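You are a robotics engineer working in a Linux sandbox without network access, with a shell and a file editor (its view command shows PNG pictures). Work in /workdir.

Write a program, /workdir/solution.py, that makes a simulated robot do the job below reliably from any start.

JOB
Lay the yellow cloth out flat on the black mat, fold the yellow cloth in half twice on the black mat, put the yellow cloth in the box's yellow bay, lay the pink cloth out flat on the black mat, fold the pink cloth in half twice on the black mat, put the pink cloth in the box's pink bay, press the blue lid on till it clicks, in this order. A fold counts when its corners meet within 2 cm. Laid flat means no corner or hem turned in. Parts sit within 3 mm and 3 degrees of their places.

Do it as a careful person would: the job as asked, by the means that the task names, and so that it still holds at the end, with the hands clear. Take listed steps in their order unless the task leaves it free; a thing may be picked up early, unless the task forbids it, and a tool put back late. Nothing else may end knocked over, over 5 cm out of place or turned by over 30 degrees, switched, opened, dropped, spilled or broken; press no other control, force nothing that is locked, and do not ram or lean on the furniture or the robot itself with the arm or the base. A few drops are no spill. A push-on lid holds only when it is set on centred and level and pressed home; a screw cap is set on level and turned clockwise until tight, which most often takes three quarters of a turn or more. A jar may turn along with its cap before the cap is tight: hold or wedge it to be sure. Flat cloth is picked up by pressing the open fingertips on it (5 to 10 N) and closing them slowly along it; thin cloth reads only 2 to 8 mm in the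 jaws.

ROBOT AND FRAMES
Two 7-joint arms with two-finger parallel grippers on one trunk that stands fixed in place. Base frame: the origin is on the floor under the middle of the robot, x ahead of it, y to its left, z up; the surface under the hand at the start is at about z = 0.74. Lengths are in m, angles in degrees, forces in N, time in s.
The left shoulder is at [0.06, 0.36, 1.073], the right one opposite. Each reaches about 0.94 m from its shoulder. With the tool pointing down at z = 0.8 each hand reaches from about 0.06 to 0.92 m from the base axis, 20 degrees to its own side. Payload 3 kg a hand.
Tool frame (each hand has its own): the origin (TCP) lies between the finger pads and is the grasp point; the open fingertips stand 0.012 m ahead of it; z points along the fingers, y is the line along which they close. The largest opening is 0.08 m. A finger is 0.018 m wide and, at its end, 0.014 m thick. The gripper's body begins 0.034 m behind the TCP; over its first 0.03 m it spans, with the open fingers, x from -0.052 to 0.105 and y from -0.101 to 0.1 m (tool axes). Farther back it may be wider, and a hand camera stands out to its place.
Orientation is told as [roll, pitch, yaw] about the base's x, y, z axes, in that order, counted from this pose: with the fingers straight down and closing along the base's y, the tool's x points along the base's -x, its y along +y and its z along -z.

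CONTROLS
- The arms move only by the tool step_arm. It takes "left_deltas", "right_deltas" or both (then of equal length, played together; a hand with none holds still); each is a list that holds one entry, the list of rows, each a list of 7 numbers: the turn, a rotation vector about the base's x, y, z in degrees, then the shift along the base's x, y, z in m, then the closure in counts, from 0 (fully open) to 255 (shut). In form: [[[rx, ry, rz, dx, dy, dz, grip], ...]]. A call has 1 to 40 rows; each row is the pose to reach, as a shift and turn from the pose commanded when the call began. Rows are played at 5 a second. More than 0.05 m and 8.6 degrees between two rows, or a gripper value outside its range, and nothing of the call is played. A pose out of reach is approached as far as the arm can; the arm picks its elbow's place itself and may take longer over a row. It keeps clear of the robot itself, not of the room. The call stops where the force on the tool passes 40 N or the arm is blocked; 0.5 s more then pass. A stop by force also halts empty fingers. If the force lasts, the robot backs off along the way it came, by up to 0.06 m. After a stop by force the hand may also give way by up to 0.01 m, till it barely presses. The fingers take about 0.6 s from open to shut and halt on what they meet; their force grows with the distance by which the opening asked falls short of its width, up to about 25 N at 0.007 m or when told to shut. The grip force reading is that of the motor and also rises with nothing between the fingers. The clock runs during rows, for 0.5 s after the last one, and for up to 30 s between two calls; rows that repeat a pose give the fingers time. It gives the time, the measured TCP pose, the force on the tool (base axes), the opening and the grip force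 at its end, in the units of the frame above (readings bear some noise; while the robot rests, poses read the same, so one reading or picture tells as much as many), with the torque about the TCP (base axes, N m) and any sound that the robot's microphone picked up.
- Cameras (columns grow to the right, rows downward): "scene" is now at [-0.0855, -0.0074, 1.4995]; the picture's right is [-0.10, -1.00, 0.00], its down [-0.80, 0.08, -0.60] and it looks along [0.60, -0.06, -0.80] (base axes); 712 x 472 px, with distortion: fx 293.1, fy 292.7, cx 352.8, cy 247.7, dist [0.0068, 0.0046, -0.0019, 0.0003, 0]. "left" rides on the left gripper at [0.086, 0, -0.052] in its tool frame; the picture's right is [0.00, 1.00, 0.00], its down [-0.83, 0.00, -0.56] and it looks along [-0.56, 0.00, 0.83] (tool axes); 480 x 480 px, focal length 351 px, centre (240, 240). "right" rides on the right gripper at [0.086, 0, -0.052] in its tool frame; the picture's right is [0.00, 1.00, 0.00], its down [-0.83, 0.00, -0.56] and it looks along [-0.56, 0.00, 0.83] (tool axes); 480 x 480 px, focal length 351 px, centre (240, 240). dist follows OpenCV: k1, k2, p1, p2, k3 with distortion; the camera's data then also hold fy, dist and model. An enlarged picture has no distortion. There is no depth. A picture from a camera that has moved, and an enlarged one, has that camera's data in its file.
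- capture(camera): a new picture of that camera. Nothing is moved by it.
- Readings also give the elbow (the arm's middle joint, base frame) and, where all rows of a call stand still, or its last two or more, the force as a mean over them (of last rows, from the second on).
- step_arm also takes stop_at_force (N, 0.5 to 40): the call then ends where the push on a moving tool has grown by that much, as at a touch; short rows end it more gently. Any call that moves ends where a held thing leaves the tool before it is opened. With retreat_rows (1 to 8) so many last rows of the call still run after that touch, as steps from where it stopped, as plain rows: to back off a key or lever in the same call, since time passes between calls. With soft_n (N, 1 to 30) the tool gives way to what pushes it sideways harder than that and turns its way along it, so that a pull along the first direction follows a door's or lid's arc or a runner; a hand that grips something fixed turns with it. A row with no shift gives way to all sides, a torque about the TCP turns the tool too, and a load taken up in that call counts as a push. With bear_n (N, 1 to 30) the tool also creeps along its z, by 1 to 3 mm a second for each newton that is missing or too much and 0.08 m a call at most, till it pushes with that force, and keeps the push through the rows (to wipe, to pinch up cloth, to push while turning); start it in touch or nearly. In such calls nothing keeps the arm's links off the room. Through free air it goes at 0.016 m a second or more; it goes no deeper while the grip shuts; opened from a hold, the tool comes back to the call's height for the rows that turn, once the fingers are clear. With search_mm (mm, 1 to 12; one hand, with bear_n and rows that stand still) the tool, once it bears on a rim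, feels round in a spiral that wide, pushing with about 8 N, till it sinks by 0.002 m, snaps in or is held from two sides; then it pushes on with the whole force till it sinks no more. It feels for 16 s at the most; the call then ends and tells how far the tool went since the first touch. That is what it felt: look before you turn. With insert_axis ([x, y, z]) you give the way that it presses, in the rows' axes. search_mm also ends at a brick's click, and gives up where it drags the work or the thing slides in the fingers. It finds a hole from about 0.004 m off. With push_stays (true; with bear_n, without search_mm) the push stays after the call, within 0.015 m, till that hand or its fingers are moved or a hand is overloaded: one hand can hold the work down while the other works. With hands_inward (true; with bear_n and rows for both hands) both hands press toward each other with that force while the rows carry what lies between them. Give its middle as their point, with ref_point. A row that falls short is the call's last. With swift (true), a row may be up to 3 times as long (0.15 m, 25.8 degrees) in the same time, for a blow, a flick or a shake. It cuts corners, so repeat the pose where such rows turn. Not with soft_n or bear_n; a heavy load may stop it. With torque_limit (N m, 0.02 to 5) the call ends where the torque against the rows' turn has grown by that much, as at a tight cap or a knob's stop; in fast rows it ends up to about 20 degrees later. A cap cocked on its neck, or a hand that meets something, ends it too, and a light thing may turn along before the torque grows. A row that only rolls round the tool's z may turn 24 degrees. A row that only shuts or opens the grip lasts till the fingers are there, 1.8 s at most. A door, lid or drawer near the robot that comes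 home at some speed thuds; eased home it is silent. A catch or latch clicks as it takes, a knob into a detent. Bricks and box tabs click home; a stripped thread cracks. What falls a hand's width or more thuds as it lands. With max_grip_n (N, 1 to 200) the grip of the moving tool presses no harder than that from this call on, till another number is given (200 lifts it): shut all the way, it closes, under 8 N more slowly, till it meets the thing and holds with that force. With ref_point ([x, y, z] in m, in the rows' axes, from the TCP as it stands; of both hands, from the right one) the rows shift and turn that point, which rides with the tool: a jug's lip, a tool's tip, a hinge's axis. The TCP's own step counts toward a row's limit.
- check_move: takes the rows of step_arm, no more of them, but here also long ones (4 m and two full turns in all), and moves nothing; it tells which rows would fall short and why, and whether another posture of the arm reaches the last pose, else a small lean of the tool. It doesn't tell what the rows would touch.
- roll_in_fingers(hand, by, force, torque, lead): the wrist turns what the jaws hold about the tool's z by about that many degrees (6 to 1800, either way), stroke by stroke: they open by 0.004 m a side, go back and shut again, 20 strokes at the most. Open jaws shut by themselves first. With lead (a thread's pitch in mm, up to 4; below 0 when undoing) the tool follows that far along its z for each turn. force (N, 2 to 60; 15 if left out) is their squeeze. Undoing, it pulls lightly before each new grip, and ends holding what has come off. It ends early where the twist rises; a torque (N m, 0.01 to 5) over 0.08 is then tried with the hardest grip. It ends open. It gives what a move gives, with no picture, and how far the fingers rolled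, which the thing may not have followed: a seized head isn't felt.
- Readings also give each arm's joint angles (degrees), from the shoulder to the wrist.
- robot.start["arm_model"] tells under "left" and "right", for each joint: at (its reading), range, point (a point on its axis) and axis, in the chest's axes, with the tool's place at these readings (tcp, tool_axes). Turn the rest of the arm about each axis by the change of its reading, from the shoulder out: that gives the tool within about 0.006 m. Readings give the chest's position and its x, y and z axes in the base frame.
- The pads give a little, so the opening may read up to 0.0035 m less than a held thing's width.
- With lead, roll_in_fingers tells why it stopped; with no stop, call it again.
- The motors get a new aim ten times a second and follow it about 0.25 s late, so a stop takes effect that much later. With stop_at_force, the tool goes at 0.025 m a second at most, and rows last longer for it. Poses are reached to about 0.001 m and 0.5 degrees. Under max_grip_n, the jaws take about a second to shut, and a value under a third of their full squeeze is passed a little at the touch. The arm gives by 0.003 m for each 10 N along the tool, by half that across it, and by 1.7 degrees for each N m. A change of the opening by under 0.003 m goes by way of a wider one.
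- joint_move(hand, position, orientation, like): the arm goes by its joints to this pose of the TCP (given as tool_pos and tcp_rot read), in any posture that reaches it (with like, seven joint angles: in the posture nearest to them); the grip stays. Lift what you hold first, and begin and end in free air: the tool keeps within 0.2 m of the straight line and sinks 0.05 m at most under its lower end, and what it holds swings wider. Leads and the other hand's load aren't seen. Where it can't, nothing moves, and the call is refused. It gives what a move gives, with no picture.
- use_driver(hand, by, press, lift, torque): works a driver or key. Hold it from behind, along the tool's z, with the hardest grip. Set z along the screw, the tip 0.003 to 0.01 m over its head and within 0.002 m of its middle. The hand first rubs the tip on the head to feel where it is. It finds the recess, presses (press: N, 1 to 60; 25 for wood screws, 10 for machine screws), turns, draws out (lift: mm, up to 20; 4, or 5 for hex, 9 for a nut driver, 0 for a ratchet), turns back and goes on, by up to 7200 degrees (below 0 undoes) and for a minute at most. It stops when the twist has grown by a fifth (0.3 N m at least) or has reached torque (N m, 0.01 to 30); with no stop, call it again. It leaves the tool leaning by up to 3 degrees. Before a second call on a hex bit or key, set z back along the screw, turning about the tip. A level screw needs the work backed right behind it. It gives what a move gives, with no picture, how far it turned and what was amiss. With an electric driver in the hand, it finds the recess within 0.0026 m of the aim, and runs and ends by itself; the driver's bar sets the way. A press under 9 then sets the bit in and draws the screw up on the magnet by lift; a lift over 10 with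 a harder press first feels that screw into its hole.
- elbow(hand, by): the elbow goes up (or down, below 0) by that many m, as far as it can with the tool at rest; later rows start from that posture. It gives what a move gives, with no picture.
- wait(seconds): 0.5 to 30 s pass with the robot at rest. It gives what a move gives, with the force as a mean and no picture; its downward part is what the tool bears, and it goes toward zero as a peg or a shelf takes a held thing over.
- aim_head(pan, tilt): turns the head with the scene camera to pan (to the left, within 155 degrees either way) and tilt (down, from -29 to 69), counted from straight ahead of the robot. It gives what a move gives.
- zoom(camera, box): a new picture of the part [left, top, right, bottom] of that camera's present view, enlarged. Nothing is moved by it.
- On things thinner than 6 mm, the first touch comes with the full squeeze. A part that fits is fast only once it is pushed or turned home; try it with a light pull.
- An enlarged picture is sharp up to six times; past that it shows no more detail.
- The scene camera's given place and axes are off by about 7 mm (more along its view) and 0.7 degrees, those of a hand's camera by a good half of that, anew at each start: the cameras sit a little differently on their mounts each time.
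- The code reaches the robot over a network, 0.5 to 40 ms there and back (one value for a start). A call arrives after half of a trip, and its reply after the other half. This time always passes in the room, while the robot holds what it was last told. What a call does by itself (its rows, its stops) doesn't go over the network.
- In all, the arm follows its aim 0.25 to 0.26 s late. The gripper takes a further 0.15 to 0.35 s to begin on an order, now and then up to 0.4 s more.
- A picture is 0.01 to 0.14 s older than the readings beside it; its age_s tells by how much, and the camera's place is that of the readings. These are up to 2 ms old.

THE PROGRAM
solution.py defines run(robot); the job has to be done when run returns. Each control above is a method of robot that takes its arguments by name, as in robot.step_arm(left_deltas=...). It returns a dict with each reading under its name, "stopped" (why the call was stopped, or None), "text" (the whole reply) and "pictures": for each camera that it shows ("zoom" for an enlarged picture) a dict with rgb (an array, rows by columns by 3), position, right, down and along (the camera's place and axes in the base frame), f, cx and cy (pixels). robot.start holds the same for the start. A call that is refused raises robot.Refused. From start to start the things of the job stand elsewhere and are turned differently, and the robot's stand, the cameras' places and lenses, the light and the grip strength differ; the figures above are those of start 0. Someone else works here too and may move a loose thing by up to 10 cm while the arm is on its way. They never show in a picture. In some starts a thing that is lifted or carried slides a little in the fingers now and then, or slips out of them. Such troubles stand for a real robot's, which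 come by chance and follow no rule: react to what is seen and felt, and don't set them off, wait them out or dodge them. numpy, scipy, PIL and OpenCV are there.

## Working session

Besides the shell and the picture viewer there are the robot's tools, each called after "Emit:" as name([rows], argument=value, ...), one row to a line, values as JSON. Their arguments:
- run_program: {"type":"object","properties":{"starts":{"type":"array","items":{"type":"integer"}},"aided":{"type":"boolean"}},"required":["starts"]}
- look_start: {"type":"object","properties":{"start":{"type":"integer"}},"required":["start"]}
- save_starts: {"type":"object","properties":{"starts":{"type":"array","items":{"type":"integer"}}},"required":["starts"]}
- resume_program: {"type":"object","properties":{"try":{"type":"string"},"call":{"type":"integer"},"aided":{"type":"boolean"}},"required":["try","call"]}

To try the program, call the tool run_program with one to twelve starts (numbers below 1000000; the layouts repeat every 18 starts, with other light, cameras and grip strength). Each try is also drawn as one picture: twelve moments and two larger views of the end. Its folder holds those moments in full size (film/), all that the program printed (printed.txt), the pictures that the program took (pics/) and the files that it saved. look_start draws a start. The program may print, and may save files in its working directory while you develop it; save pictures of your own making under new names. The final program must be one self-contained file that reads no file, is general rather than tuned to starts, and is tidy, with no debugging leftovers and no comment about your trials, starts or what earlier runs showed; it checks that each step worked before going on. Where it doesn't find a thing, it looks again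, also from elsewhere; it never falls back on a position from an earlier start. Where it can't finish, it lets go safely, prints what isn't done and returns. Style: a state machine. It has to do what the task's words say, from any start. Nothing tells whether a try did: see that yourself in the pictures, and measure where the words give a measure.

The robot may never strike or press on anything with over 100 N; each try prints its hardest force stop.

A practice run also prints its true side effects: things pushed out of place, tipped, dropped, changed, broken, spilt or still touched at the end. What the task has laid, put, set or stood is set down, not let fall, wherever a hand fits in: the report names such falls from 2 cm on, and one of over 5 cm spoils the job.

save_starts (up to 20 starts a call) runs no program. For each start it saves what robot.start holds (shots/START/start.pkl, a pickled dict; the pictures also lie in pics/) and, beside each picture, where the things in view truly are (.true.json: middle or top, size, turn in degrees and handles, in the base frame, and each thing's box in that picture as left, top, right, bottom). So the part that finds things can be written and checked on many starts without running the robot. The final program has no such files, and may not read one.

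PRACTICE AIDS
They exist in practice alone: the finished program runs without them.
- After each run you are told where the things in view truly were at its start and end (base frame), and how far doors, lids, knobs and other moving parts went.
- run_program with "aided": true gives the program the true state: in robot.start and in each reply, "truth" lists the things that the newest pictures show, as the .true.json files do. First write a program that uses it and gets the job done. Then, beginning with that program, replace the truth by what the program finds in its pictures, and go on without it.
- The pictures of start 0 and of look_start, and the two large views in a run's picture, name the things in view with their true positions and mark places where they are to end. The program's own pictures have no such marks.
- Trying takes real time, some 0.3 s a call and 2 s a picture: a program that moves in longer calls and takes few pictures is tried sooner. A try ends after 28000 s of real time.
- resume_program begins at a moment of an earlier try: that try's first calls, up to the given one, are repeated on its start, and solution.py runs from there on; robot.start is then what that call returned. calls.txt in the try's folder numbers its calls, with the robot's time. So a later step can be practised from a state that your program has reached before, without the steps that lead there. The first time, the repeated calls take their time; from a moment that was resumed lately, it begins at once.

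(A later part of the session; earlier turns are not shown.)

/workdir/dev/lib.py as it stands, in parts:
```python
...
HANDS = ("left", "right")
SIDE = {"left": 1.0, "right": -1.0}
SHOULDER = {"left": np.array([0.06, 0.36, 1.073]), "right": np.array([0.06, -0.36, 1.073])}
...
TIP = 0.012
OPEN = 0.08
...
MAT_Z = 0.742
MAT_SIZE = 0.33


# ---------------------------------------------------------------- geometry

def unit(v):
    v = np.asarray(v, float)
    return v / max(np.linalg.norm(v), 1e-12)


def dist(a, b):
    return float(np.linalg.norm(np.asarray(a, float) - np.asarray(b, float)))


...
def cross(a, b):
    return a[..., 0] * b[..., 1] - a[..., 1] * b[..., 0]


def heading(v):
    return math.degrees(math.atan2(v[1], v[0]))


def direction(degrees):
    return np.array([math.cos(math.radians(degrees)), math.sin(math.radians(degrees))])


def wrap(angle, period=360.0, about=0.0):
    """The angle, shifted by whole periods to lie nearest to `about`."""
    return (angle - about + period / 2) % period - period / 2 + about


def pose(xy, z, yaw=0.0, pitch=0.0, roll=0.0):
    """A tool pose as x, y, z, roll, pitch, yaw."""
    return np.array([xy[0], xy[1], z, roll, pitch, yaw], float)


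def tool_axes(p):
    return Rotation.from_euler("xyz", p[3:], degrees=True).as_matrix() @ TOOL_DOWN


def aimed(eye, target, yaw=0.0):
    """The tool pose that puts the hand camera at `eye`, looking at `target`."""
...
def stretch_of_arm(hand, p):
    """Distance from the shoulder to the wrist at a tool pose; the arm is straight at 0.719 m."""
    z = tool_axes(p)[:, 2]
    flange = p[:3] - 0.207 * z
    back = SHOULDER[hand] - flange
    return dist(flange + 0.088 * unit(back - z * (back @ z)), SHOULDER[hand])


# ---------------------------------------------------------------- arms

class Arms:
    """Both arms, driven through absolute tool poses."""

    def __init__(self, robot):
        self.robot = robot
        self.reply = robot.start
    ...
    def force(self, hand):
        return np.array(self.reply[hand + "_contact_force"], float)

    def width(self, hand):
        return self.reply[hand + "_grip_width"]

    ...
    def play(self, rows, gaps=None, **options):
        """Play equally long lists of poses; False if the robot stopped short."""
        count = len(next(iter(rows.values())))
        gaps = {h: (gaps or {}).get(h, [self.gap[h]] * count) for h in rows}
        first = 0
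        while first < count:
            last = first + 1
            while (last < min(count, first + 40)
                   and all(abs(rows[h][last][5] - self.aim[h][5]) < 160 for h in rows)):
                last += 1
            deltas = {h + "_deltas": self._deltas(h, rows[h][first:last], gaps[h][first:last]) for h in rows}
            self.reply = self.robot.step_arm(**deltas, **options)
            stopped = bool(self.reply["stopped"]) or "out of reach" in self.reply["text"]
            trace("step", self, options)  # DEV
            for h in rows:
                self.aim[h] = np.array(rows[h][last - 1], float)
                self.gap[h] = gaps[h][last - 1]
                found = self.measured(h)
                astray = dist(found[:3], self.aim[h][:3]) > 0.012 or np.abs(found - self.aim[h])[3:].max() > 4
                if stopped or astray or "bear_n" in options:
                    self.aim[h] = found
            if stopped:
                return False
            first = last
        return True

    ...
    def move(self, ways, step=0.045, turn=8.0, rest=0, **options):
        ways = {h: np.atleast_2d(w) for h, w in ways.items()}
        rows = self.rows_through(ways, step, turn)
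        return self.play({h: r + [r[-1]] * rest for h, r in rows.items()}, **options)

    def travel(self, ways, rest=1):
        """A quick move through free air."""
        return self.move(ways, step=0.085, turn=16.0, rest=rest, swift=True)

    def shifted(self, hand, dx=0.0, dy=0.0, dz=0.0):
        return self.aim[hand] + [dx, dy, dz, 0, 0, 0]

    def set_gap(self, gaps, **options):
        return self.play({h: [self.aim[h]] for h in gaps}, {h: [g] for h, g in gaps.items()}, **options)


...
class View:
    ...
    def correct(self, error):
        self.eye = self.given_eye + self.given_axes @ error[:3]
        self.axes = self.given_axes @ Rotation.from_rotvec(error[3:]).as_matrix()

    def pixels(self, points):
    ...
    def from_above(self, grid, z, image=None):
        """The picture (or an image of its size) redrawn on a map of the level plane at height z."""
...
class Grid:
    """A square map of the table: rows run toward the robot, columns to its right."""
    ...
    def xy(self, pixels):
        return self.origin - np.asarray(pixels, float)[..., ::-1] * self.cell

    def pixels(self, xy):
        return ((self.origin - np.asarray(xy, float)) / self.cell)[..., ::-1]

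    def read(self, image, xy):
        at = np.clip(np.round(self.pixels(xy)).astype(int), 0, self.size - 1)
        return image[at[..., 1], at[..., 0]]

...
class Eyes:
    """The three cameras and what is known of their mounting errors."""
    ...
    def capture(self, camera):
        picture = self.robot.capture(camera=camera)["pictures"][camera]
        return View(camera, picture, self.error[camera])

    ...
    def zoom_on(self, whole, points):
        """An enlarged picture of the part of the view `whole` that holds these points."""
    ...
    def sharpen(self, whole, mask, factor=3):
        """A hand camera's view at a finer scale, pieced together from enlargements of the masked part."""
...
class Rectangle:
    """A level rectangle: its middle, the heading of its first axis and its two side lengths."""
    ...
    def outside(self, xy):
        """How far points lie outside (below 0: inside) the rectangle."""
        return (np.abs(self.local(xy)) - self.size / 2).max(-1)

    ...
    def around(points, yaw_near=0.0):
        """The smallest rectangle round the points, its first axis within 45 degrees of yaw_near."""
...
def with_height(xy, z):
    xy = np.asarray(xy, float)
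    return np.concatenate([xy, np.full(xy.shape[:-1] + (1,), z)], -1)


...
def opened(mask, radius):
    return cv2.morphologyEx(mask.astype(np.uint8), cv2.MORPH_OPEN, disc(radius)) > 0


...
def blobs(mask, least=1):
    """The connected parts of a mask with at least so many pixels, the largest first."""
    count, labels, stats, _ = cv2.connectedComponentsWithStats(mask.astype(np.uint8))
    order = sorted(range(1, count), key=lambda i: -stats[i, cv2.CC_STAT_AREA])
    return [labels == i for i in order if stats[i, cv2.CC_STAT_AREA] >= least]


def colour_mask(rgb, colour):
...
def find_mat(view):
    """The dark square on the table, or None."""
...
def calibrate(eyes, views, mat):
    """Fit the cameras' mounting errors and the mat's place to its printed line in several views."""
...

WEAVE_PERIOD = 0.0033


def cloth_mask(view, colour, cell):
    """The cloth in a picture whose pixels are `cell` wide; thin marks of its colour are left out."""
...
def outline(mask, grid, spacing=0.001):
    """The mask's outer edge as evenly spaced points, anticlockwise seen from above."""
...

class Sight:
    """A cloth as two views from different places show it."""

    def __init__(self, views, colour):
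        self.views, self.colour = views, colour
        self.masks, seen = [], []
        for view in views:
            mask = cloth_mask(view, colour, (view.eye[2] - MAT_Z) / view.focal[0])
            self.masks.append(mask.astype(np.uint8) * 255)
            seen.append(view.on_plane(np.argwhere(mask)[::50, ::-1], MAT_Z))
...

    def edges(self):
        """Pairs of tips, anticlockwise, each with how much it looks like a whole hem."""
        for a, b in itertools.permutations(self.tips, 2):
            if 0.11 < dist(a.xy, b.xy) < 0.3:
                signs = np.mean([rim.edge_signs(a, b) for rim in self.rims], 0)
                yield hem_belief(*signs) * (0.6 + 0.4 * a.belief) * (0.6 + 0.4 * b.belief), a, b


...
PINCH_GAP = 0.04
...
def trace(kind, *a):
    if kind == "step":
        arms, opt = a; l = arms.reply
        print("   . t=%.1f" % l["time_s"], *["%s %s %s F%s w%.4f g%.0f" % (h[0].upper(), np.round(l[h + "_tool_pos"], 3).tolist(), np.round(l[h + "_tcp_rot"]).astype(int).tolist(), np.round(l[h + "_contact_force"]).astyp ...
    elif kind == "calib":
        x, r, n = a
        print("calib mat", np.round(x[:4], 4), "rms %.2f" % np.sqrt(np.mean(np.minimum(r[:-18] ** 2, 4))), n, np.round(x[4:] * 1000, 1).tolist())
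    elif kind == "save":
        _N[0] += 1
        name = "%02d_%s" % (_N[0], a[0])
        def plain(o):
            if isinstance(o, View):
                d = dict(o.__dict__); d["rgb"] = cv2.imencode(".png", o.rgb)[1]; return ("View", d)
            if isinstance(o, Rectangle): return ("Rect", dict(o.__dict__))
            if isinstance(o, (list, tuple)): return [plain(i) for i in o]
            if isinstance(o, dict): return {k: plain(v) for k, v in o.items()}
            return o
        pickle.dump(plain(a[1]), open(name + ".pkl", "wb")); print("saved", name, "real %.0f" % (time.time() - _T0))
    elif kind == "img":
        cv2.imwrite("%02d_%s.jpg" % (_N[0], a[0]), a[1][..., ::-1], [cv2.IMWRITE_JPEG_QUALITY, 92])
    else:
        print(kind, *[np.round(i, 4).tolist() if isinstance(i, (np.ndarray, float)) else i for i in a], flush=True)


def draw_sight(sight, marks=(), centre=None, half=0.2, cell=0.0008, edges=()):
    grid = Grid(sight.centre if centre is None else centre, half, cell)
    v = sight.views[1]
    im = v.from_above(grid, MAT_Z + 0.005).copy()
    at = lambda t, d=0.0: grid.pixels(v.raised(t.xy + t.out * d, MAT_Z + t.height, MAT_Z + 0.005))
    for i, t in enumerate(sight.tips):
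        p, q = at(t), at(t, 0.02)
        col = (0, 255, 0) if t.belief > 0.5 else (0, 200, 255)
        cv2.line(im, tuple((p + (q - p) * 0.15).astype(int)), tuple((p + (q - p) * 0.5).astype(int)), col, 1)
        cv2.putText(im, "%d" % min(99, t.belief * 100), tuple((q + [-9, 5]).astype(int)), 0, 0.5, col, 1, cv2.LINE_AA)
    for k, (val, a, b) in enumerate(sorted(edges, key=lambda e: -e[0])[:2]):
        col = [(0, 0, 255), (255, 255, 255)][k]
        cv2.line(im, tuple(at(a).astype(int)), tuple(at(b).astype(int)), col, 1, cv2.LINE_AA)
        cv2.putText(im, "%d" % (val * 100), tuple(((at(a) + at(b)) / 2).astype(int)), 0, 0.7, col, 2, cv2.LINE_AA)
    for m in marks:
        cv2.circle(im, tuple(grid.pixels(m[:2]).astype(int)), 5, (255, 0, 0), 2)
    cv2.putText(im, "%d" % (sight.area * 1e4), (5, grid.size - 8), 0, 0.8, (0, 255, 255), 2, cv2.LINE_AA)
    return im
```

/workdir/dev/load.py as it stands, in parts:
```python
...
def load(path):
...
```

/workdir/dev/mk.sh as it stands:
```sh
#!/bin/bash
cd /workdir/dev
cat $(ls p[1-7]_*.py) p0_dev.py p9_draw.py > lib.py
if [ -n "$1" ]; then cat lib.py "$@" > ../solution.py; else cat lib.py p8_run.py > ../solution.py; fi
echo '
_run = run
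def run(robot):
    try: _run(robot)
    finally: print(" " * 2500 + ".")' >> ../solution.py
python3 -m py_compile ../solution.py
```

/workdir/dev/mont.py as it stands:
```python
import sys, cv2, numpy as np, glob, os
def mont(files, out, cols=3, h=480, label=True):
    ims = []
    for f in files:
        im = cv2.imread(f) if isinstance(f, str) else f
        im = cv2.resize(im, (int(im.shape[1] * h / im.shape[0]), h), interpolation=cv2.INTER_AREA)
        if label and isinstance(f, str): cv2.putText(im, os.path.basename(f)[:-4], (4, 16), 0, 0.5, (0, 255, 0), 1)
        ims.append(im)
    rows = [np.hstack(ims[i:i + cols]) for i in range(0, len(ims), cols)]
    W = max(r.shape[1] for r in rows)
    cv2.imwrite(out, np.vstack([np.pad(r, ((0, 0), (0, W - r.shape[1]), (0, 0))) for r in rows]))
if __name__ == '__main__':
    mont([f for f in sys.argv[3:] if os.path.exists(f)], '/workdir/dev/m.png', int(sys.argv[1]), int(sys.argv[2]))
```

View /workdir/dev/m.png

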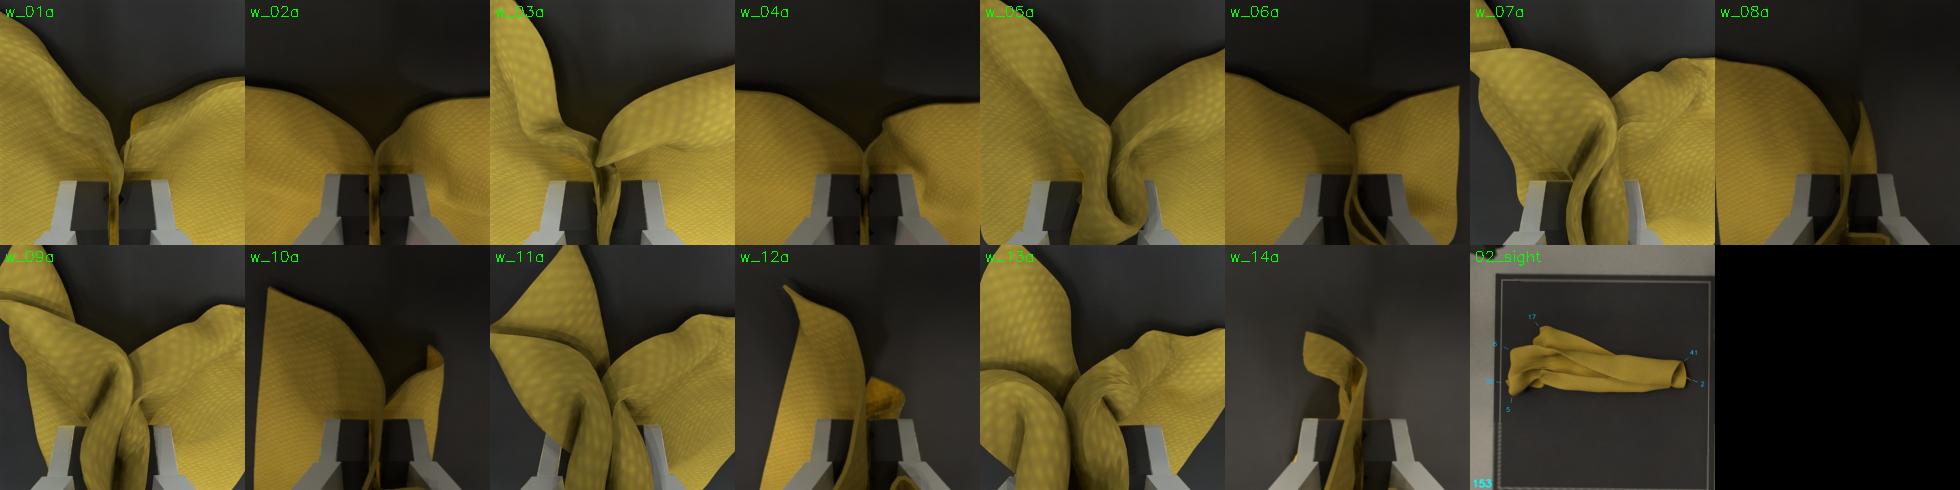

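```bash
cd /workdir/dev; mkdir -p old; mv e*.py x*.py t[1-6].py old_p2.txt old/; cp p4_plan.py old/p4_old.txt
cat > p4_plan.py <<'EOF'


# ---------------------------------------------------------------- where the hands can go

PINCH_Z = MAT_Z + TIP
FULL_STRETCH = 0.712
BODY = np.array([[x, y, -0.045] for x in (-0.05, 0.0, 0.032) for y in np.linspace(-0.098, 0.098, 15)]
                + [[x, y, -0.045] for x in np.linspace(0.04, 0.105, 5) for y in (-0.018, 0.018)])


def leaned(p, toward, degrees):
    """The pose with its fingers tipped toward a level direction, about the tool point."""
    lean = Rotation.from_rotvec(np.array([toward[1], -toward[0], 0.0]) * degrees, degrees=True)
    angles = (lean * Rotation.from_euler("xyz", p[3:], degrees=True)).as_euler("xyz", degrees=True)
    return np.array([*p[:3], angles[0], angles[1], wrap(angles[2], about=p[5])])


def above(p, height):
    return p + [0, 0, height, 0, 0, 0]


def within_reach(hand, p):
    """The pose, tipped outward as far as the arm needs to get there."""
    outward = unit(p[:2] - SHOULDER[hand][:2])
    for degrees in range(0, 40, 3):
        tipped = leaned(p, outward, degrees)
        if stretch_of_arm(hand, tipped) < FULL_STRETCH - 0.015:
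            break
    return tipped


def can_reach(hand, p):
    turn = SIDE[hand] * (p[5] - heading(p[:2] - SHOULDER[hand][:2]))
    return -195 < turn < 105 and 0.24 < stretch_of_arm(hand, p) < FULL_STRETCH


def placed(p, points):
    """Points given in the tool's frame, in the base frame."""
    return p[:3] + np.asarray(points) @ tool_axes(p).T


def nearest(a, b):
    return float(np.linalg.norm(a[:, None] - b[None], axis=2).min())


def hands_clear(poses):
    """Whether the two grippers, wrists and forearms stay apart at these poses."""
    def forearm(hand):
        wrist = placed(poses[hand], [0, 0, -0.2])[:2]
        return wrist + np.linspace(0, 0.3, 12)[:, None] * unit(SHOULDER[hand][:2] - wrist)

    return (nearest(*(placed(poses[h], BODY)[:, :2] for h in HANDS)) > 0.014
            and nearest(*map(forearm, HANDS)) > 0.15)


def stages_clear(stages, count=6):
    """Whether both hands can pass from each stage (a pose for each hand) to the next."""
    return all(hands_clear({h: a[h] + (b[h] - a[h]) * share for h in HANDS})
               for a, b in zip(stages, stages[1:]) for share in np.linspace(0, 1, count + 1)[1:])


def ways_of(stages):
    return {h: [stage[h] for stage in stages] for h in stages[0]}


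def parked(hand):
    return pose((0.45, SIDE[hand] * 0.42), 1.08)


def route(now, goals):
    """Stages that take the hands to their goals without their meeting."""
    def spaced(poses, gap):
        line = unit(poses["left"][:2] - poses["right"][:2])
        return {h: within_reach(h, pose(p[:2] + SIDE[h] * gap * unit(line + [0, 1]), max(p[2], 0.9), p[5]))
                for h, p in poses.items()}

    for stages in ([], [spaced(goals, 0.06)], [spaced(now, 0.06)], [spaced(now, 0.07), spaced(goals, 0.07)]):
        if stages_clear([now, *stages, goals], 10):
            return [*stages, goals]
    return [spaced(now, 0.14), spaced(goals, 0.14), goals]


class Pair:
    """Both hands holding a cloth between them; each is turned by its own angle from facing the other."""

    def __init__(self, grips, turns=None, lean=0.0):
        line = grips["left"].xy - grips["right"].xy
        self.grips = grips
        self.centre = (grips["left"].xy + grips["right"].xy) / 2
        self.yaw = wrap(heading(line) - 90)
        self.span = float(np.linalg.norm(line))
        self.turns = turns or {h: 0.0 for h in HANDS}
        self.lean = lean

    def at(self, centre, yaw, height):
        """The hands' poses with their middle at `centre` and their fingertips so high over the mat."""
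        poses = {}
        for h in HANDS:
            out = SIDE[h] * direction(yaw + 90)
            z = PINCH_Z + height + 0.009 * math.sin(math.radians(self.lean))
            p = leaned(pose(centre + out * self.span / 2, z, yaw - SIDE[h] * 90 + self.turns[h]), -out, self.lean)
            poses[h] = within_reach(h, p) if height > 0.05 else p
        return poses

    def pinches(self):
        return self.at(self.centre, self.yaw, 0.0)

    def swing(self, centre, yaw, heights):
        """Stages that carry the cloth from where it was pinched to a new place and heading."""
        count = max(2, math.ceil(abs(yaw - self.yaw) / 20))
        return [self.at(self.centre + (centre - self.centre) * k, self.yaw + (yaw - self.yaw) * k,
                        np.interp(k, [0, 0.5], heights)) for k in np.linspace(0, 1, count + 1)]


class Table:
    """What stands on the table, and the moves that it leaves room for."""

    def __init__(self, mat, box):
        self.mat, self.box = mat, box
        self.other_cloth = np.zeros((0, 2))

    def has_room(self, hand, p, gap):
        """Whether the hand reaches this low pose and keeps off the box and the other cloth."""
        half = gap / 2 + 0.028
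        fingers = placed(p, [[x, y, 0] for x in (-0.012, 0.012) for y in np.linspace(-half, half, 5)])[:, :2]
        body = placed(p, BODY + [0, 0, 0.011])
        low = body[body[:, 2] < RIM_Z + 0.005, :2]
        return (can_reach(hand, p) and self.box.outside(np.vstack([fingers, low])).min() > 0.008
                and (not len(self.other_cloth) or nearest(fingers, self.other_cloth) > 0.004))

    def plan_drag(self, sight, tip):
        """One hand lifts the cloth by a tip and trails it across the mat: (hand, grip, pinch, hang, laid)."""
        options = []
        for hand, swerve, flip in itertools.product(HANDS, (0, -25, 25, -50, 50), (0, 180)):
            yaw = wrap(heading(tip.out) + flip + swerve, about=-SIDE[hand] * 45)
            grip = sight.grip_at(tip, yaw)
            if not grip or not self.has_room(hand, pose(grip.xy, PINCH_Z, yaw), grip.gap):
                continue
            for course, shift in itertools.product((50, 230, 130, 310), (0.0, 0.025, 0.05)):
                way = direction(course)
                middle = self.mat.centre + shift * unit(SHOULDER[hand][:2] - self.mat.centre)
                last_yaw = wrap(yaw + course - heading(tip.out), about=-SIDE[hand] * 45)
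                laid = pose(middle + 0.135 * way, PINCH_Z + 0.006, last_yaw)
                hang = within_reach(hand, pose(middle - 0.225 * way, 1.09, last_yaw))
                if self.has_room(hand, laid, OPEN / 2) and can_reach(hand, hang):
                    cost = grip.cost + shift * 5 + 0.3 * (course % 180 > 90) + (abs(yaw) + abs(last_yaw - yaw)) / 600
                    options.append((cost, hand, grip, pose(grip.xy, PINCH_Z, yaw), hang, laid))
        return min(options, key=lambda option: option[0])[1:] if options else None

    def place_for(self, pair, way):
        """The middle for a cloth that the pair trails along the mat, toward (-1) or away from (1) the robot."""
        left = max(pair.span - 0.23, 0.0) / 2
        for shift in ((0, 0), (-0.012, -0.008), (-0.022, -0.014), (-0.03, -0.02)):
            middle = self.mat.at(np.add(shift, [0, left]))
            end = middle + way * direction(self.mat.yaw) * self.lead(pair)
            if all(self.has_room(h, p, PINCH_GAP) for h, p in
                   pair.at(end + way * direction(self.mat.yaw) * 0.012, self.mat.yaw, 0.0).items()):
                return middle
        return None

    @staticmethod
    def lead(pair):
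        """How far ahead of the cloth's middle the hands set it down."""
        return 0.07 if pair.span < 0.245 else 0.05

    def plan_spread(self, sight, a, b):
        """Both hands lift the cloth by two tips and lay it down stretched: (cost, pair, way)."""
        best = None
        for tips in (dict(zip(HANDS, (a, b))), dict(zip(HANDS, (b, a)))):
            yaw = wrap(heading(tips["left"].xy - tips["right"].xy) - 90)
            if abs(yaw) > 100:
                continue
            way = 1.0 if direction(yaw) @ (a.xy - sight.centre) > 0 else -1.0
            choices = {h: [] for h in HANDS}
            for h, turn in itertools.product(HANDS, (0, -20, 20, -40, 40, -65, 65, -90, 90)):
                grip_yaw = yaw - SIDE[h] * 90 + turn
                grip = sight.grip_at(tips[h], grip_yaw)
                if grip and self.has_room(h, pose(grip.xy, PINCH_Z, grip_yaw), grip.gap):
                    choices[h].append((grip.cost + math.sqrt(abs(turn) / 120), grip))
            for left, right in sorted(itertools.product(*choices.values()), key=lambda c: c[0][0] + c[1][0]):
                cost = left[0] + right[0] + abs(yaw) / 100
                if best and cost >= best[0]:
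                    break
                pair = Pair({"left": left[1], "right": right[1]})
                pair.turns = {h: pair.grips[h].yaw - pair.yaw + SIDE[h] * 90 for h in HANDS}
                if hands_clear(pair.pinches()) and self.place_for(pair, way) is not None:
                    hang = self.mat.centre - 0.19 * way * direction(self.mat.yaw)
                    stages = pair.swing(hang, self.mat.yaw, (0.1, 0.27))
                    if stages_clear(stages, 1) and all(can_reach(h, s[h]) for s in stages for h in HANDS):
                        best = (cost, pair, way)
        return best
EOF
python3 - <<'EOF'
s=open('p1_core.py').read()
s=s.replace("MAT_SIZE = 0.33\n","MAT_SIZE = 0.33\nCLOTH_SIZE = 0.25\nBOX_SIZE = (0.35, 0.176)\nRIM_Z = 0.78\nFLOOR_Z = 0.744\n")
s=s.replace('''# ---------------------------------------------------------------- arms

class Arms:''','''# ---------------------------------------------------------------- arms

class Mishap(Exception):
    """A step did not go as planned."""


class Arms:''')
s=s.replace('''            stopped = bool(self.reply["stopped"]) or "out of reach" in self.reply["text"]
''','''            stopped = bool(self.reply["stopped"])
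''')
s=s.replace('''                if stopped or astray or "bear_n" in options:
                    self.aim[h] = found
''','''                if stopped or astray or "bear_n" in options or "out of reach" in self.reply["text"]:
                    stopped |= astray and "out of reach" in self.reply["text"]
                    self.aim[h] = found
''')
s=s.replace('''    def travel(self, ways, rest=1):
        """A quick move through free air."""
        return self.move(ways, step=0.085, turn=16.0, rest=rest, swift=True)
''','''    def go(self, ways, **options):
        """A move that has to reach its end."""
        if not self.move(ways, **options):
            raise Mishap(self.reply["stopped"] or "a pose was out of reach")

    def travel(self, ways, rest=0):
        """A quick move through free air."""
        self.go(ways, step=0.085, turn=16.0, rest=rest, swift=True)
''')
open('p1_core.py','w').write(s)
s=open('p2_cloth.py').read()
s=s.replace("WEAVE_PERIOD = 0.0033\n","WEAVE_PERIOD = 0.0033\nPINCH_GAP = 0.044\nSTRADDLE_GAP = 0.056\n")
s=s.replace('''class Sight:
''','''class Grip:
    """A place to pinch: the fingertips either press on the cloth or stand on both sides of it."""

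    def __init__(self, xy, yaw=0.0, cost=0.0, pressed=True):
        self.xy, self.yaw, self.cost, self.pressed = xy, yaw, cost, pressed
        self.gap = PINCH_GAP if pressed else STRADDLE_GAP


class Sight:
''')
s=s.replace('''    def edges(self):
''','''    def grip_at(self, tip, yaw):
        """The best place near a tip for a hand with this yaw, or None."""
        along, across = np.meshgrid(*[np.arange(-100, 101) * 0.001] * 2)
        points = tip.xy + along[..., None] * direction(yaw) + across[..., None] * direction(yaw + 90)
        cloth = self.grid.read(self.cover, points).astype(np.float32)
        reach = np.hypot(along, across)

        def under_fingers(gap, grow):
            share = cv2.blur(cloth, (19 + 2 * grow, 15 + 2 * grow))
            return [np.roll(share, sense * round(gap * 500 + 7), 0) for sense in (1, -1)]

        support = np.minimum(*under_fingers(PINCH_GAP, 0))
        pressing = np.where(support > 0.5, reach / 0.03 - 0.6 * np.minimum(support, 0.75), 9.0)
        between = cv2.blur(cloth, (19, round(STRADDLE_GAP * 1000))) * STRADDLE_GAP
        free = (np.maximum(*under_fingers(STRADDLE_GAP, 2)) < 0.01) & (between > 0.009)
        offset = np.linalg.norm(points - tip.xy + 0.02 * tip.out, axis=2)
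        straddling = np.where(free, 0.6 + offset / 0.012 + abs(cross(direction(yaw), tip.out)), 9.0)
        costs = np.minimum(pressing, straddling)
        best = np.unravel_index(np.argmin(costs), costs.shape)
        if costs[best] > 1.6:
            return None
        return Grip(points[best], yaw, float(costs[best]), bool(pressing[best] <= straddling[best]))

    @functools.cached_property
    def rectangle(self):
        return Rectangle.around(self.edge)

    @functools.cached_property
    def edge(self):
        return outline(self.footprint, self.grid)

    @functools.cached_property
    def corners(self):
        """The tips nearest to the corners of the enclosing rectangle, anticlockwise from the far left."""
        return [min(self.tips, key=lambda tip: dist(tip.xy, c)) for c in self.rectangle.corners()]

    def edges(self):
''')
open('p2_cloth.py','w').write(s)
EOF
cat > p5_hands.py <<'EOF'


# ---------------------------------------------------------------- handling a cloth

CLOTH_GRIP_N = 9
PRESS_N = 5


class Handler:
    """The robot's skills: looking, pinching, spreading and folding."""

    def __init__(self, robot):
        self.arms, self.eyes = Arms(robot), Eyes(robot)
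        self.table = None

    # ---- getting about

    def go_to(self, goals, rest=0):
        """Move through free air; a hand without a goal stands aside."""
        arms = self.arms
        low = {h: arms.shifted(h, dz=max(0.835 - arms.aim[h][2], 0.0)) for h in HANDS}
        goals = {h: goals[h] if h in goals else parked(h) for h in HANDS}
        if max(dist(goals[h][:3], arms.aim[h][:3]) + dist(goals[h][3:], arms.aim[h][3:]) / 300 for h in HANDS) > 0.006:
            arms.travel(ways_of([low, *route(low, goals)][min(arms.aim[h][2] for h in HANDS) > 0.82:]), rest)

    def holding(self):
        return [h for h in HANDS if self.arms.gap[h] == 0 and self.arms.width(h) > 0.001]

    # ---- looking

    def look_at(self, colour, place):
        """The cloth near a place, seen from two sides; None if it is not wholly in view."""
        self.arms.gap = {h: OPEN for h in HANDS}
        target = [*place, MAT_Z]
        if abs(place[1] - self.table.mat.centre[1]) < 0.15:
            stances = [{h: aimed([min(place[0], 0.52), place[1] + SIDE[h] * 0.14, MAT_Z + 0.38], target)
                        for h in HANDS}]
        else:
            hand = "left" if place[1] > 0 else "right"
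            stances = [{hand: aimed([min(place[0], 0.64), place[1] + aside, MAT_Z + 0.34], target)}
                       for aside in (-0.1, 0.1)]
        views = []
        for stance in stances:
            self.go_to(stance, rest=2)
            for hand in stance:
                whole = self.eyes.capture(hand)
                mask = cloth_mask(whole, colour, (whole.eye[2] - MAT_Z) / whole.focal[0])
                if mask is None or mask.sum() < 2000 or mask.sum() > mask[2:-2, 2:-2].sum():
                    return None
                views.append(self.eyes.sharpen(whole, mask))
        trace("save", "sight", dict(views=views, colour=colour, mat=self.table.mat))  # DEV
        return Sight(views, colour)

    # ---- taking hold and letting go

    def touch_down(self, hands, push=PRESS_N):
        arms = self.arms
        for _ in range(4):
            arms.play({h: [arms.aim[h]] * 3 for h in hands}, bear_n=push)
            if all(arms.force(h)[2] > push / 3 for h in hands):
                return

    def set_fingertips(self, poses, push=PRESS_N):
        self.arms.move({h: [above(p, 0.024), above(p, 0.012), above(p, 0.005)] for h, p in poses.items()})
        self.touch_down(poses, push)

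    def close_on_cloth(self, hands):
        arms = self.arms
        for _ in range(4):
            if arms.play({h: [arms.aim[h]] for h in hands}, {h: [0.0] for h in hands},
                         bear_n=PRESS_N, max_grip_n=CLOTH_GRIP_N):
                break
        trace("widths", [arms.width(h) for h in hands])  # DEV

    def pinch(self, poses, gaps, deeper):
        """Pinch the cloth up at these poses; a hand that comes up empty tries once more, shifted by `deeper`."""
        arms = self.arms
        arms.gap.update(gaps)
        self.go_to({h: above(p, 0.075) for h, p in poses.items()})
        self.set_fingertips(poses)
        self.close_on_cloth(poses)
        empty = [h for h in poses if h not in self.holding()]
        if empty:
            again = {h: poses[h] + [*deeper[h], 0, 0, 0, 0] for h in empty}
            arms.go({h: arms.shifted(h, dz=0.03) for h in empty})
            arms.gap.update({h: gaps[h] + 0.008 for h in empty})
            arms.go({h: above(again[h], 0.03) for h in empty}, rest=2)
            self.set_fingertips(again)
            self.close_on_cloth(empty)
        if any(h not in self.holding() for h in poses):
            raise Mishap("a pinch came up empty")

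    def release(self, hands, gap=0.036):
        arms = self.arms
        arms.set_gap({h: gap for h in hands})
        arms.move({h: [arms.shifted(h, dz=0.015), arms.shifted(h, dz=0.08)] for h in hands})

    def smooth_out(self, forward):
        """Open both pinches while pressing, and draw the freed cloth taut."""
        arms = self.arms
        self.touch_down(HANDS, 4)
        line = unit(arms.aim["left"][:2] - arms.aim["right"][:2])
        for _ in range(3):
            if arms.set_gap({h: PINCH_GAP + 0.004 for h in HANDS}, bear_n=4):
                break
        arms.move({h: arms.shifted(h, *(forward * 0.028 + SIDE[h] * line * 0.003)) for h in HANDS},
                  step=0.008, bear_n=3)
        arms.move({h: [arms.shifted(h, dz=0.015), arms.shifted(h, dz=0.08)] for h in HANDS})

    def put_down(self):
        """After a mishap: trail whatever cloth is still held onto the mat, let go and rise."""
        arms, hands = self.arms, self.holding()
        if hands and max(arms.aim[h][2] for h in hands) > PINCH_Z + 0.015:
            free = [h for h in HANDS if h not in hands]
            for h in free:
                arms.move({h: [arms.shifted(h, dz=0.05), parked(h)]})
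            middle = np.mean([arms.aim[h][:2] for h in hands], 0)
            height = max(max(arms.aim[h][2] for h in hands), 1.0)
            way = unit(np.mean([SHOULDER[h][:2] for h in hands], 0) - self.table.mat.centre)
            stages = [{h: pose(arms.aim[h][:2] - middle + place, z, arms.aim[h][5]) for h in hands}
                      for place, z in ((middle, height), (self.table.mat.centre - 0.13 * way, height),
                                       (self.table.mat.centre + 0.08 * way, PINCH_Z + 0.008))]
            stages = [{h: within_reach(h, p) for h, p in stage.items()} for stage in stages]
            for stage in stages:
                arms.move(stage) or arms.move(stage)
        arms.set_gap({h: max(arms.gap[h], 0.036) for h in HANDS})
        arms.move({h: arms.shifted(h, dz=max(0.86 - arms.aim[h][2], 0.0)) for h in HANDS})

    # ---- laying flat

    def shake(self, hands, heights):
        arms = self.arms
        if not arms.play({h: [arms.shifted(h, dz=dz) for dz in heights] for h in hands}, swift=True):
            raise Mishap(arms.reply["stopped"])

    def drag(self, hand, grip, pinch, hang, laid, tip):
        """Lift the cloth by one tip and trail it across the mat."""
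        arms = self.arms
        self.pinch({hand: pinch}, {hand: grip.gap}, {hand: -0.012 * tip.out})
        lifted = within_reach(hand, pose(pinch[:2] * 0.8 + hang[:2] * 0.2, 1.05, pinch[5]))
        arms.go({hand: [lifted, hang]}, step=0.07, turn=16, swift=True)
        self.shake([hand], (0.07, -0.03, 0.07, -0.03, 0.07, 0, 0, 0))
        arms.go({hand: [above(laid, 0.008), laid]})
        self.release([hand])

    def stretch(self, pair, limit=0.31):
        """Draw the hands apart till the cloth is taut between them."""
        arms = self.arms
        line = arms.aim["left"][:3] - arms.aim["right"][:3]
        grow = unit(line) * (limit - np.linalg.norm(line)) / 2
        arms.move({h: arms.shifted(h, *(SIDE[h] * grow)) for h in HANDS}, step=0.01, stop_at_force=1.5)
        pair.span = dist(arms.aim["left"][:2], arms.aim["right"][:2]) - 0.003
        trace("span", pair.span)  # DEV
        if len(self.holding()) < 2:
            raise Mishap("the cloth slipped from a hand")

    def spread(self, pair, way, body, gentle):
        """Lift the cloth by two tips, stretch it, shake it out and trail it along the mat."""
        arms, table = self.arms, self.table
        forward = way * direction(table.mat.yaw)
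        grips = pair.grips
        self.pinch(pair.pinches(), {h: grips[h].gap for h in HANDS},
                   {h: 0.01 * unit(body - grips[h].xy) for h in HANDS})
        pair.span -= 0.003
        arms.go(ways_of(pair.swing(table.mat.centre - 0.19 * forward, table.mat.yaw, (0.1, 0.27))))
        self.stretch(pair)
        middle = table.place_for(pair, way)
        middle = table.mat.centre - 0.03 * forward if middle is None else middle
        if not gentle:
            arms.go(pair.at(middle - 0.19 * forward, table.mat.yaw, 0.27))
            self.shake(HANDS, (0.06, -0.02, 0.06, -0.02, 0.04, 0, 0))
        end = middle + forward * table.lead(pair)
        arms.go(ways_of([pair.at(middle - 0.185 * forward, table.mat.yaw, 0.245),
                         pair.at(end + 0.008 * forward, table.mat.yaw, 0.03), pair.at(end, table.mat.yaw, 0.005)]))
        if pair.span < 0.245 and all(grips[h].pressed and abs(pair.turns[h]) < 25 for h in HANDS):
            self.smooth_out(forward)
        else:
            self.release(HANDS)

    # ---- folding

    def hang_fold(self, pair, deeper, centre, yaw, way):
        """Pinch the cloth at both ends of its middle line, lift it so that its halves hang, and lay it down."""
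        arms = self.arms
        self.pinch(pair.pinches(), {h: PINCH_GAP for h in HANDS}, deeper)
        half = CLOTH_SIZE / 2
        forward = way * direction(yaw)
        arms.go(pair.at(pair.centre, pair.yaw, half + 0.015), step=0.03)
        start = centre - forward * (half / 2 + 0.05)
        arms.go(ways_of(pair.swing(start, yaw, (half + 0.015,) * 2)[1:]), rest=3)
        arms.go(ways_of([pair.at(centre + forward * (half / 2 - 0.018), yaw, 0.02),
                         pair.at(centre + forward * (half / 2 - 0.006), yaw, 0.008)]), step=0.025)
        self.release(HANDS, 0.03)
EOF
cat > x1.py <<'EOF'

def survey(w):
    arms, eyes = w.arms, w.eyes
    w.go_to({})
    scene = eyes.capture("scene"); mat = find_mat(scene)
    views = [eyes.zoom_on(scene, with_height(mat.corners(0.04), MAT_Z))]
    w.go_to({h: aimed([min(mat.centre[0] - 0.02, 0.58), mat.centre[1] + SIDE[h] * 0.26, MAT_Z + 0.36], [*mat.centre, MAT_Z], -SIDE[h] * 90) for h in HANDS}, rest=2)
    views += [eyes.capture(h) for h in HANDS]
    c = mat.centre
    w.go_to({h: aimed([min(c[0], 0.52), c[1] + SIDE[h] * 0.14, MAT_Z + 0.38], [*c, MAT_Z]) for h in HANDS}, rest=2)
    views += [eyes.capture(h) for h in HANDS]
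    mat = calibrate(eyes, views, mat)
    scene.correct(eyes.error["scene"]); w.scene = scene
    w.table = Table(mat, Rectangle(mat.centre + [0.01, -0.275], 0, BOX_SIZE))
    print("STATE", repr(dict(error={k: v.round(5).tolist() for k, v in eyes.error.items()}, mat=[*mat.centre.round(4).tolist(), round(mat.yaw, 2)])))

def restore(w, state):
    w.eyes.error = {k: np.array(v) for k, v in state["error"].items()}
    mat = Rectangle(state["mat"][:2], state["mat"][2], (MAT_SIZE, MAT_SIZE))
    w.table = Table(mat, Rectangle(mat.centre + [0.01, -0.275], 0, BOX_SIZE))

def heap_cells(w, colour):
    g = Grid((0.55, 0.2), 0.5, 0.003)
    m = opened(colour_mask(w.scene.from_above(g, 0.752), colour), 4)
    return g.points[blobs(m)[0]]

def look(w, colour, place=None):
    s = w.look_at(colour, w.table.mat.centre if place is None else place)
    if s is None:
        print("SEARCH"); w.go_to({}, rest=2); w.scene = w.eyes.capture("scene")
        s = w.look_at(colour, heap_cells(w, colour).mean(0))
    r = s.rectangle
    print("   area", round(s.area, 4), r.size.round(3), round(r.yaw), "fill", round(s.area / r.size.prod(), 3), [round(dist(t.xy, p) * 1000) for t, p in zip(s.corners, r.corners())], [round(t.belief, 2) for t in s.corners], "t", round(w.arms.reply["time_s"]))
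    return s

def choose(w, sight, held):
    edges = list(sight.edges()); options = []
    for value, a, b in edges:
        if dist(a.xy, b.xy) > 0.125: options.append([value, a, b])
    for a, b in itertools.combinations(sight.tips, 2):
        d = dist(a.xy, b.xy)
        if d > 0.24: options.append([float(np.interp(d, [0.24, 0.32], [0.15, 0.3])), a, b])
    for o in options:
        if len(held) == 2 and all(min(dist(t.xy, p) for p in held) < 0.06 for t in o[1:]): o[0] *= 0.35
    best = None
    for value, a, b in sorted(options, key=lambda o: -o[0])[:6]:
        if value < 0.15 or (best and value < best[0]): break
        plan = w.table.plan_spread(sight, a, b)
        print("   option %.2f" % value, a.xy.round(3), b.xy.round(3), plan and round(plan[0], 2))
        if plan and (best is None or value * (1.1 - 0.07 * plan[0]) > best[0]): best = (value * (1.1 - 0.07 * plan[0]), plan)
    if best: return "spread", best[1], edges
    for t in sorted(sight.tips, key=lambda t: -(t.belief + 2 * dist(t.xy, sight.centre)) + 0.7 * any(dist(t.xy, p) < 0.05 for p in held)):
        plan = w.table.plan_drag(sight, t)
        if plan: return "drag", (*plan, t), edges

def is_flat(s):
    r = s.rectangle
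    return r.size.min() > 0.23 and s.area / r.size.prod() > 0.92 and max(dist(t.xy, p) for t, p in zip(s.corners, r.corners())) < 0.015 and min(t.belief for t in s.corners) > 0.3

def flatten(w, colour, place, cycles=8):
    held = []
    for it in range(cycles):
        s = look(w, colour, place); place = None
        if is_flat(s):
            trace("img", "sight", draw_sight(s)); print("FLAT", it); return s
        kind, plan, edges = choose(w, s, held); print("CYCLE", it, kind)
        trace("img", "sight", draw_sight(s, [plan[1]] if kind == "drag" else list(plan[1].grips.values()), edges=edges))
        try:
            if kind == "drag":
                w.drag(*plan); held = [w.arms.aim[plan[0]][:2]]
            else:
                w.spread(plan[1], plan[2], s.centre, s.area > 0.048); held = [w.arms.aim[h][:2] for h in HANDS]
        except Mishap as e:
            print("MISHAP", str(e)[:80]); w.put_down(); held = []
    s = look(w, colour); trace("img", "sight", draw_sight(s))

def mid_hem(s, a, b):
    d = s.edge - (a + b) / 2; u = unit(b - a)
    return s.edge[np.argmin(np.abs(d @ u) * 5 + np.abs(cross(u, d)))]

def fold1(w, s):
    cs = [t.xy for t in s.corners]
    l, r = mid_hem(s, cs[0], cs[1]), mid_hem(s, cs[2], cs[3]); u = unit(l - r)
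    pair = Pair({"left": Grip(l - u * 0.012), "right": Grip(r + u * 0.012)})
    w.hang_fold(pair, {"left": -u * 0.004, "right": u * 0.004}, w.table.mat.centre, 50, 1)
EOF
cat > e20.py <<'EOF'
def run(robot):
    w = Handler(robot); survey(w); mat = w.table.mat
    colour, other = ("yellow", "pink") if round(mat.centre[0] * 20 - 0.9) % 4 == 0 else ("pink", "yellow")
    w.table.other_cloth = heap_cells(w, other)[::5]
    s = flatten(w, colour, heap_cells(w, colour).mean(0))
    if not s: return
    fold1(w, s)
    s = look(w, colour); trace("img", "sight", draw_sight(s))
EOF
python3 - <<'EOF'
s=open('p9_draw.py').read()
s=s.replace('''        cv2.circle(im, tuple(grid.pixels(m[:2]).astype(int)), 5, (255, 0, 0), 2)''','''        for k in (1, -1):
            q = Rectangle(m.xy + k * direction(m.yaw + 90) * (m.gap / 2 + 0.007), m.yaw, (0.018, 0.014))
            cv2.polylines(im, [grid.pixels(q.corners()).astype(np.int32)], True, (255, 0, 0) if m.pressed else (255, 0, 255), 1, cv2.LINE_AA)''')
open('p9_draw.py','w').write(s)
s=open('p0_dev.py').read()
s=s.replace('print("   . t=%.1f" % l["time_s"],','print("   . t=%.1f r%.0f" % (l["time_s"], time.time() - _T0),').replace('"stopped in"))','"stopped in", "force stops", "stops so"))')
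open('p0_dev.py','w').write(s)
EOF
./mk.sh x1.py e20.py
cat > t8.py <<'EOF'
import sys; sys.argv=sys.argv
from load import *
from lib import *
import lib, glob, time
from mont import mont
exec(open('x1.py').read())
class W: pass
ims=[]
for f in sorted(glob.glob(sys.argv[1])):
    d=load(f); t=time.time(); s=Sight(d['views'],d['colour']); s.tips; t1=time.time()
    w=W(); w.table=Table(d['mat'], Rectangle(d['mat'].centre+[0.01,-0.275],0,BOX_SIZE))
    kind,plan,edges=choose(w,s,[]); print(f[-25:],kind,round(t1-t,1),round(time.time()-t1,1))
    ims.append(draw_sight(s,[plan[1]] if kind=="drag" else list(plan[1].grips.values()),edges=edges)[...,::-1].copy())
mont(ims,'m.png',5,400)
EOF
python3 t8.py '../runs/010_start[4]/*sight.pkl' | grep -v option
```

```text
s/010_start4/01_sight.pkl drag 2.9 0.6
s/010_start4/02_sight.pkl spread 3.0 0.4
s/010_start4/03_sight.pkl spread 2.9 0.5
s/010_start4/04_sight.pkl spread 2.6 0.3
s/010_start4/05_sight.pkl spread 2.2 0.2
s/010_start4/06_sight.pkl spread 2.7 0.2
s/010_start4/07_sight.pkl drag 3.1 2.4
s/010_start4/08_sight.pkl spread 3.2 0.2
s/010_start4/09_sight.pkl spread 2.7 0.2
```

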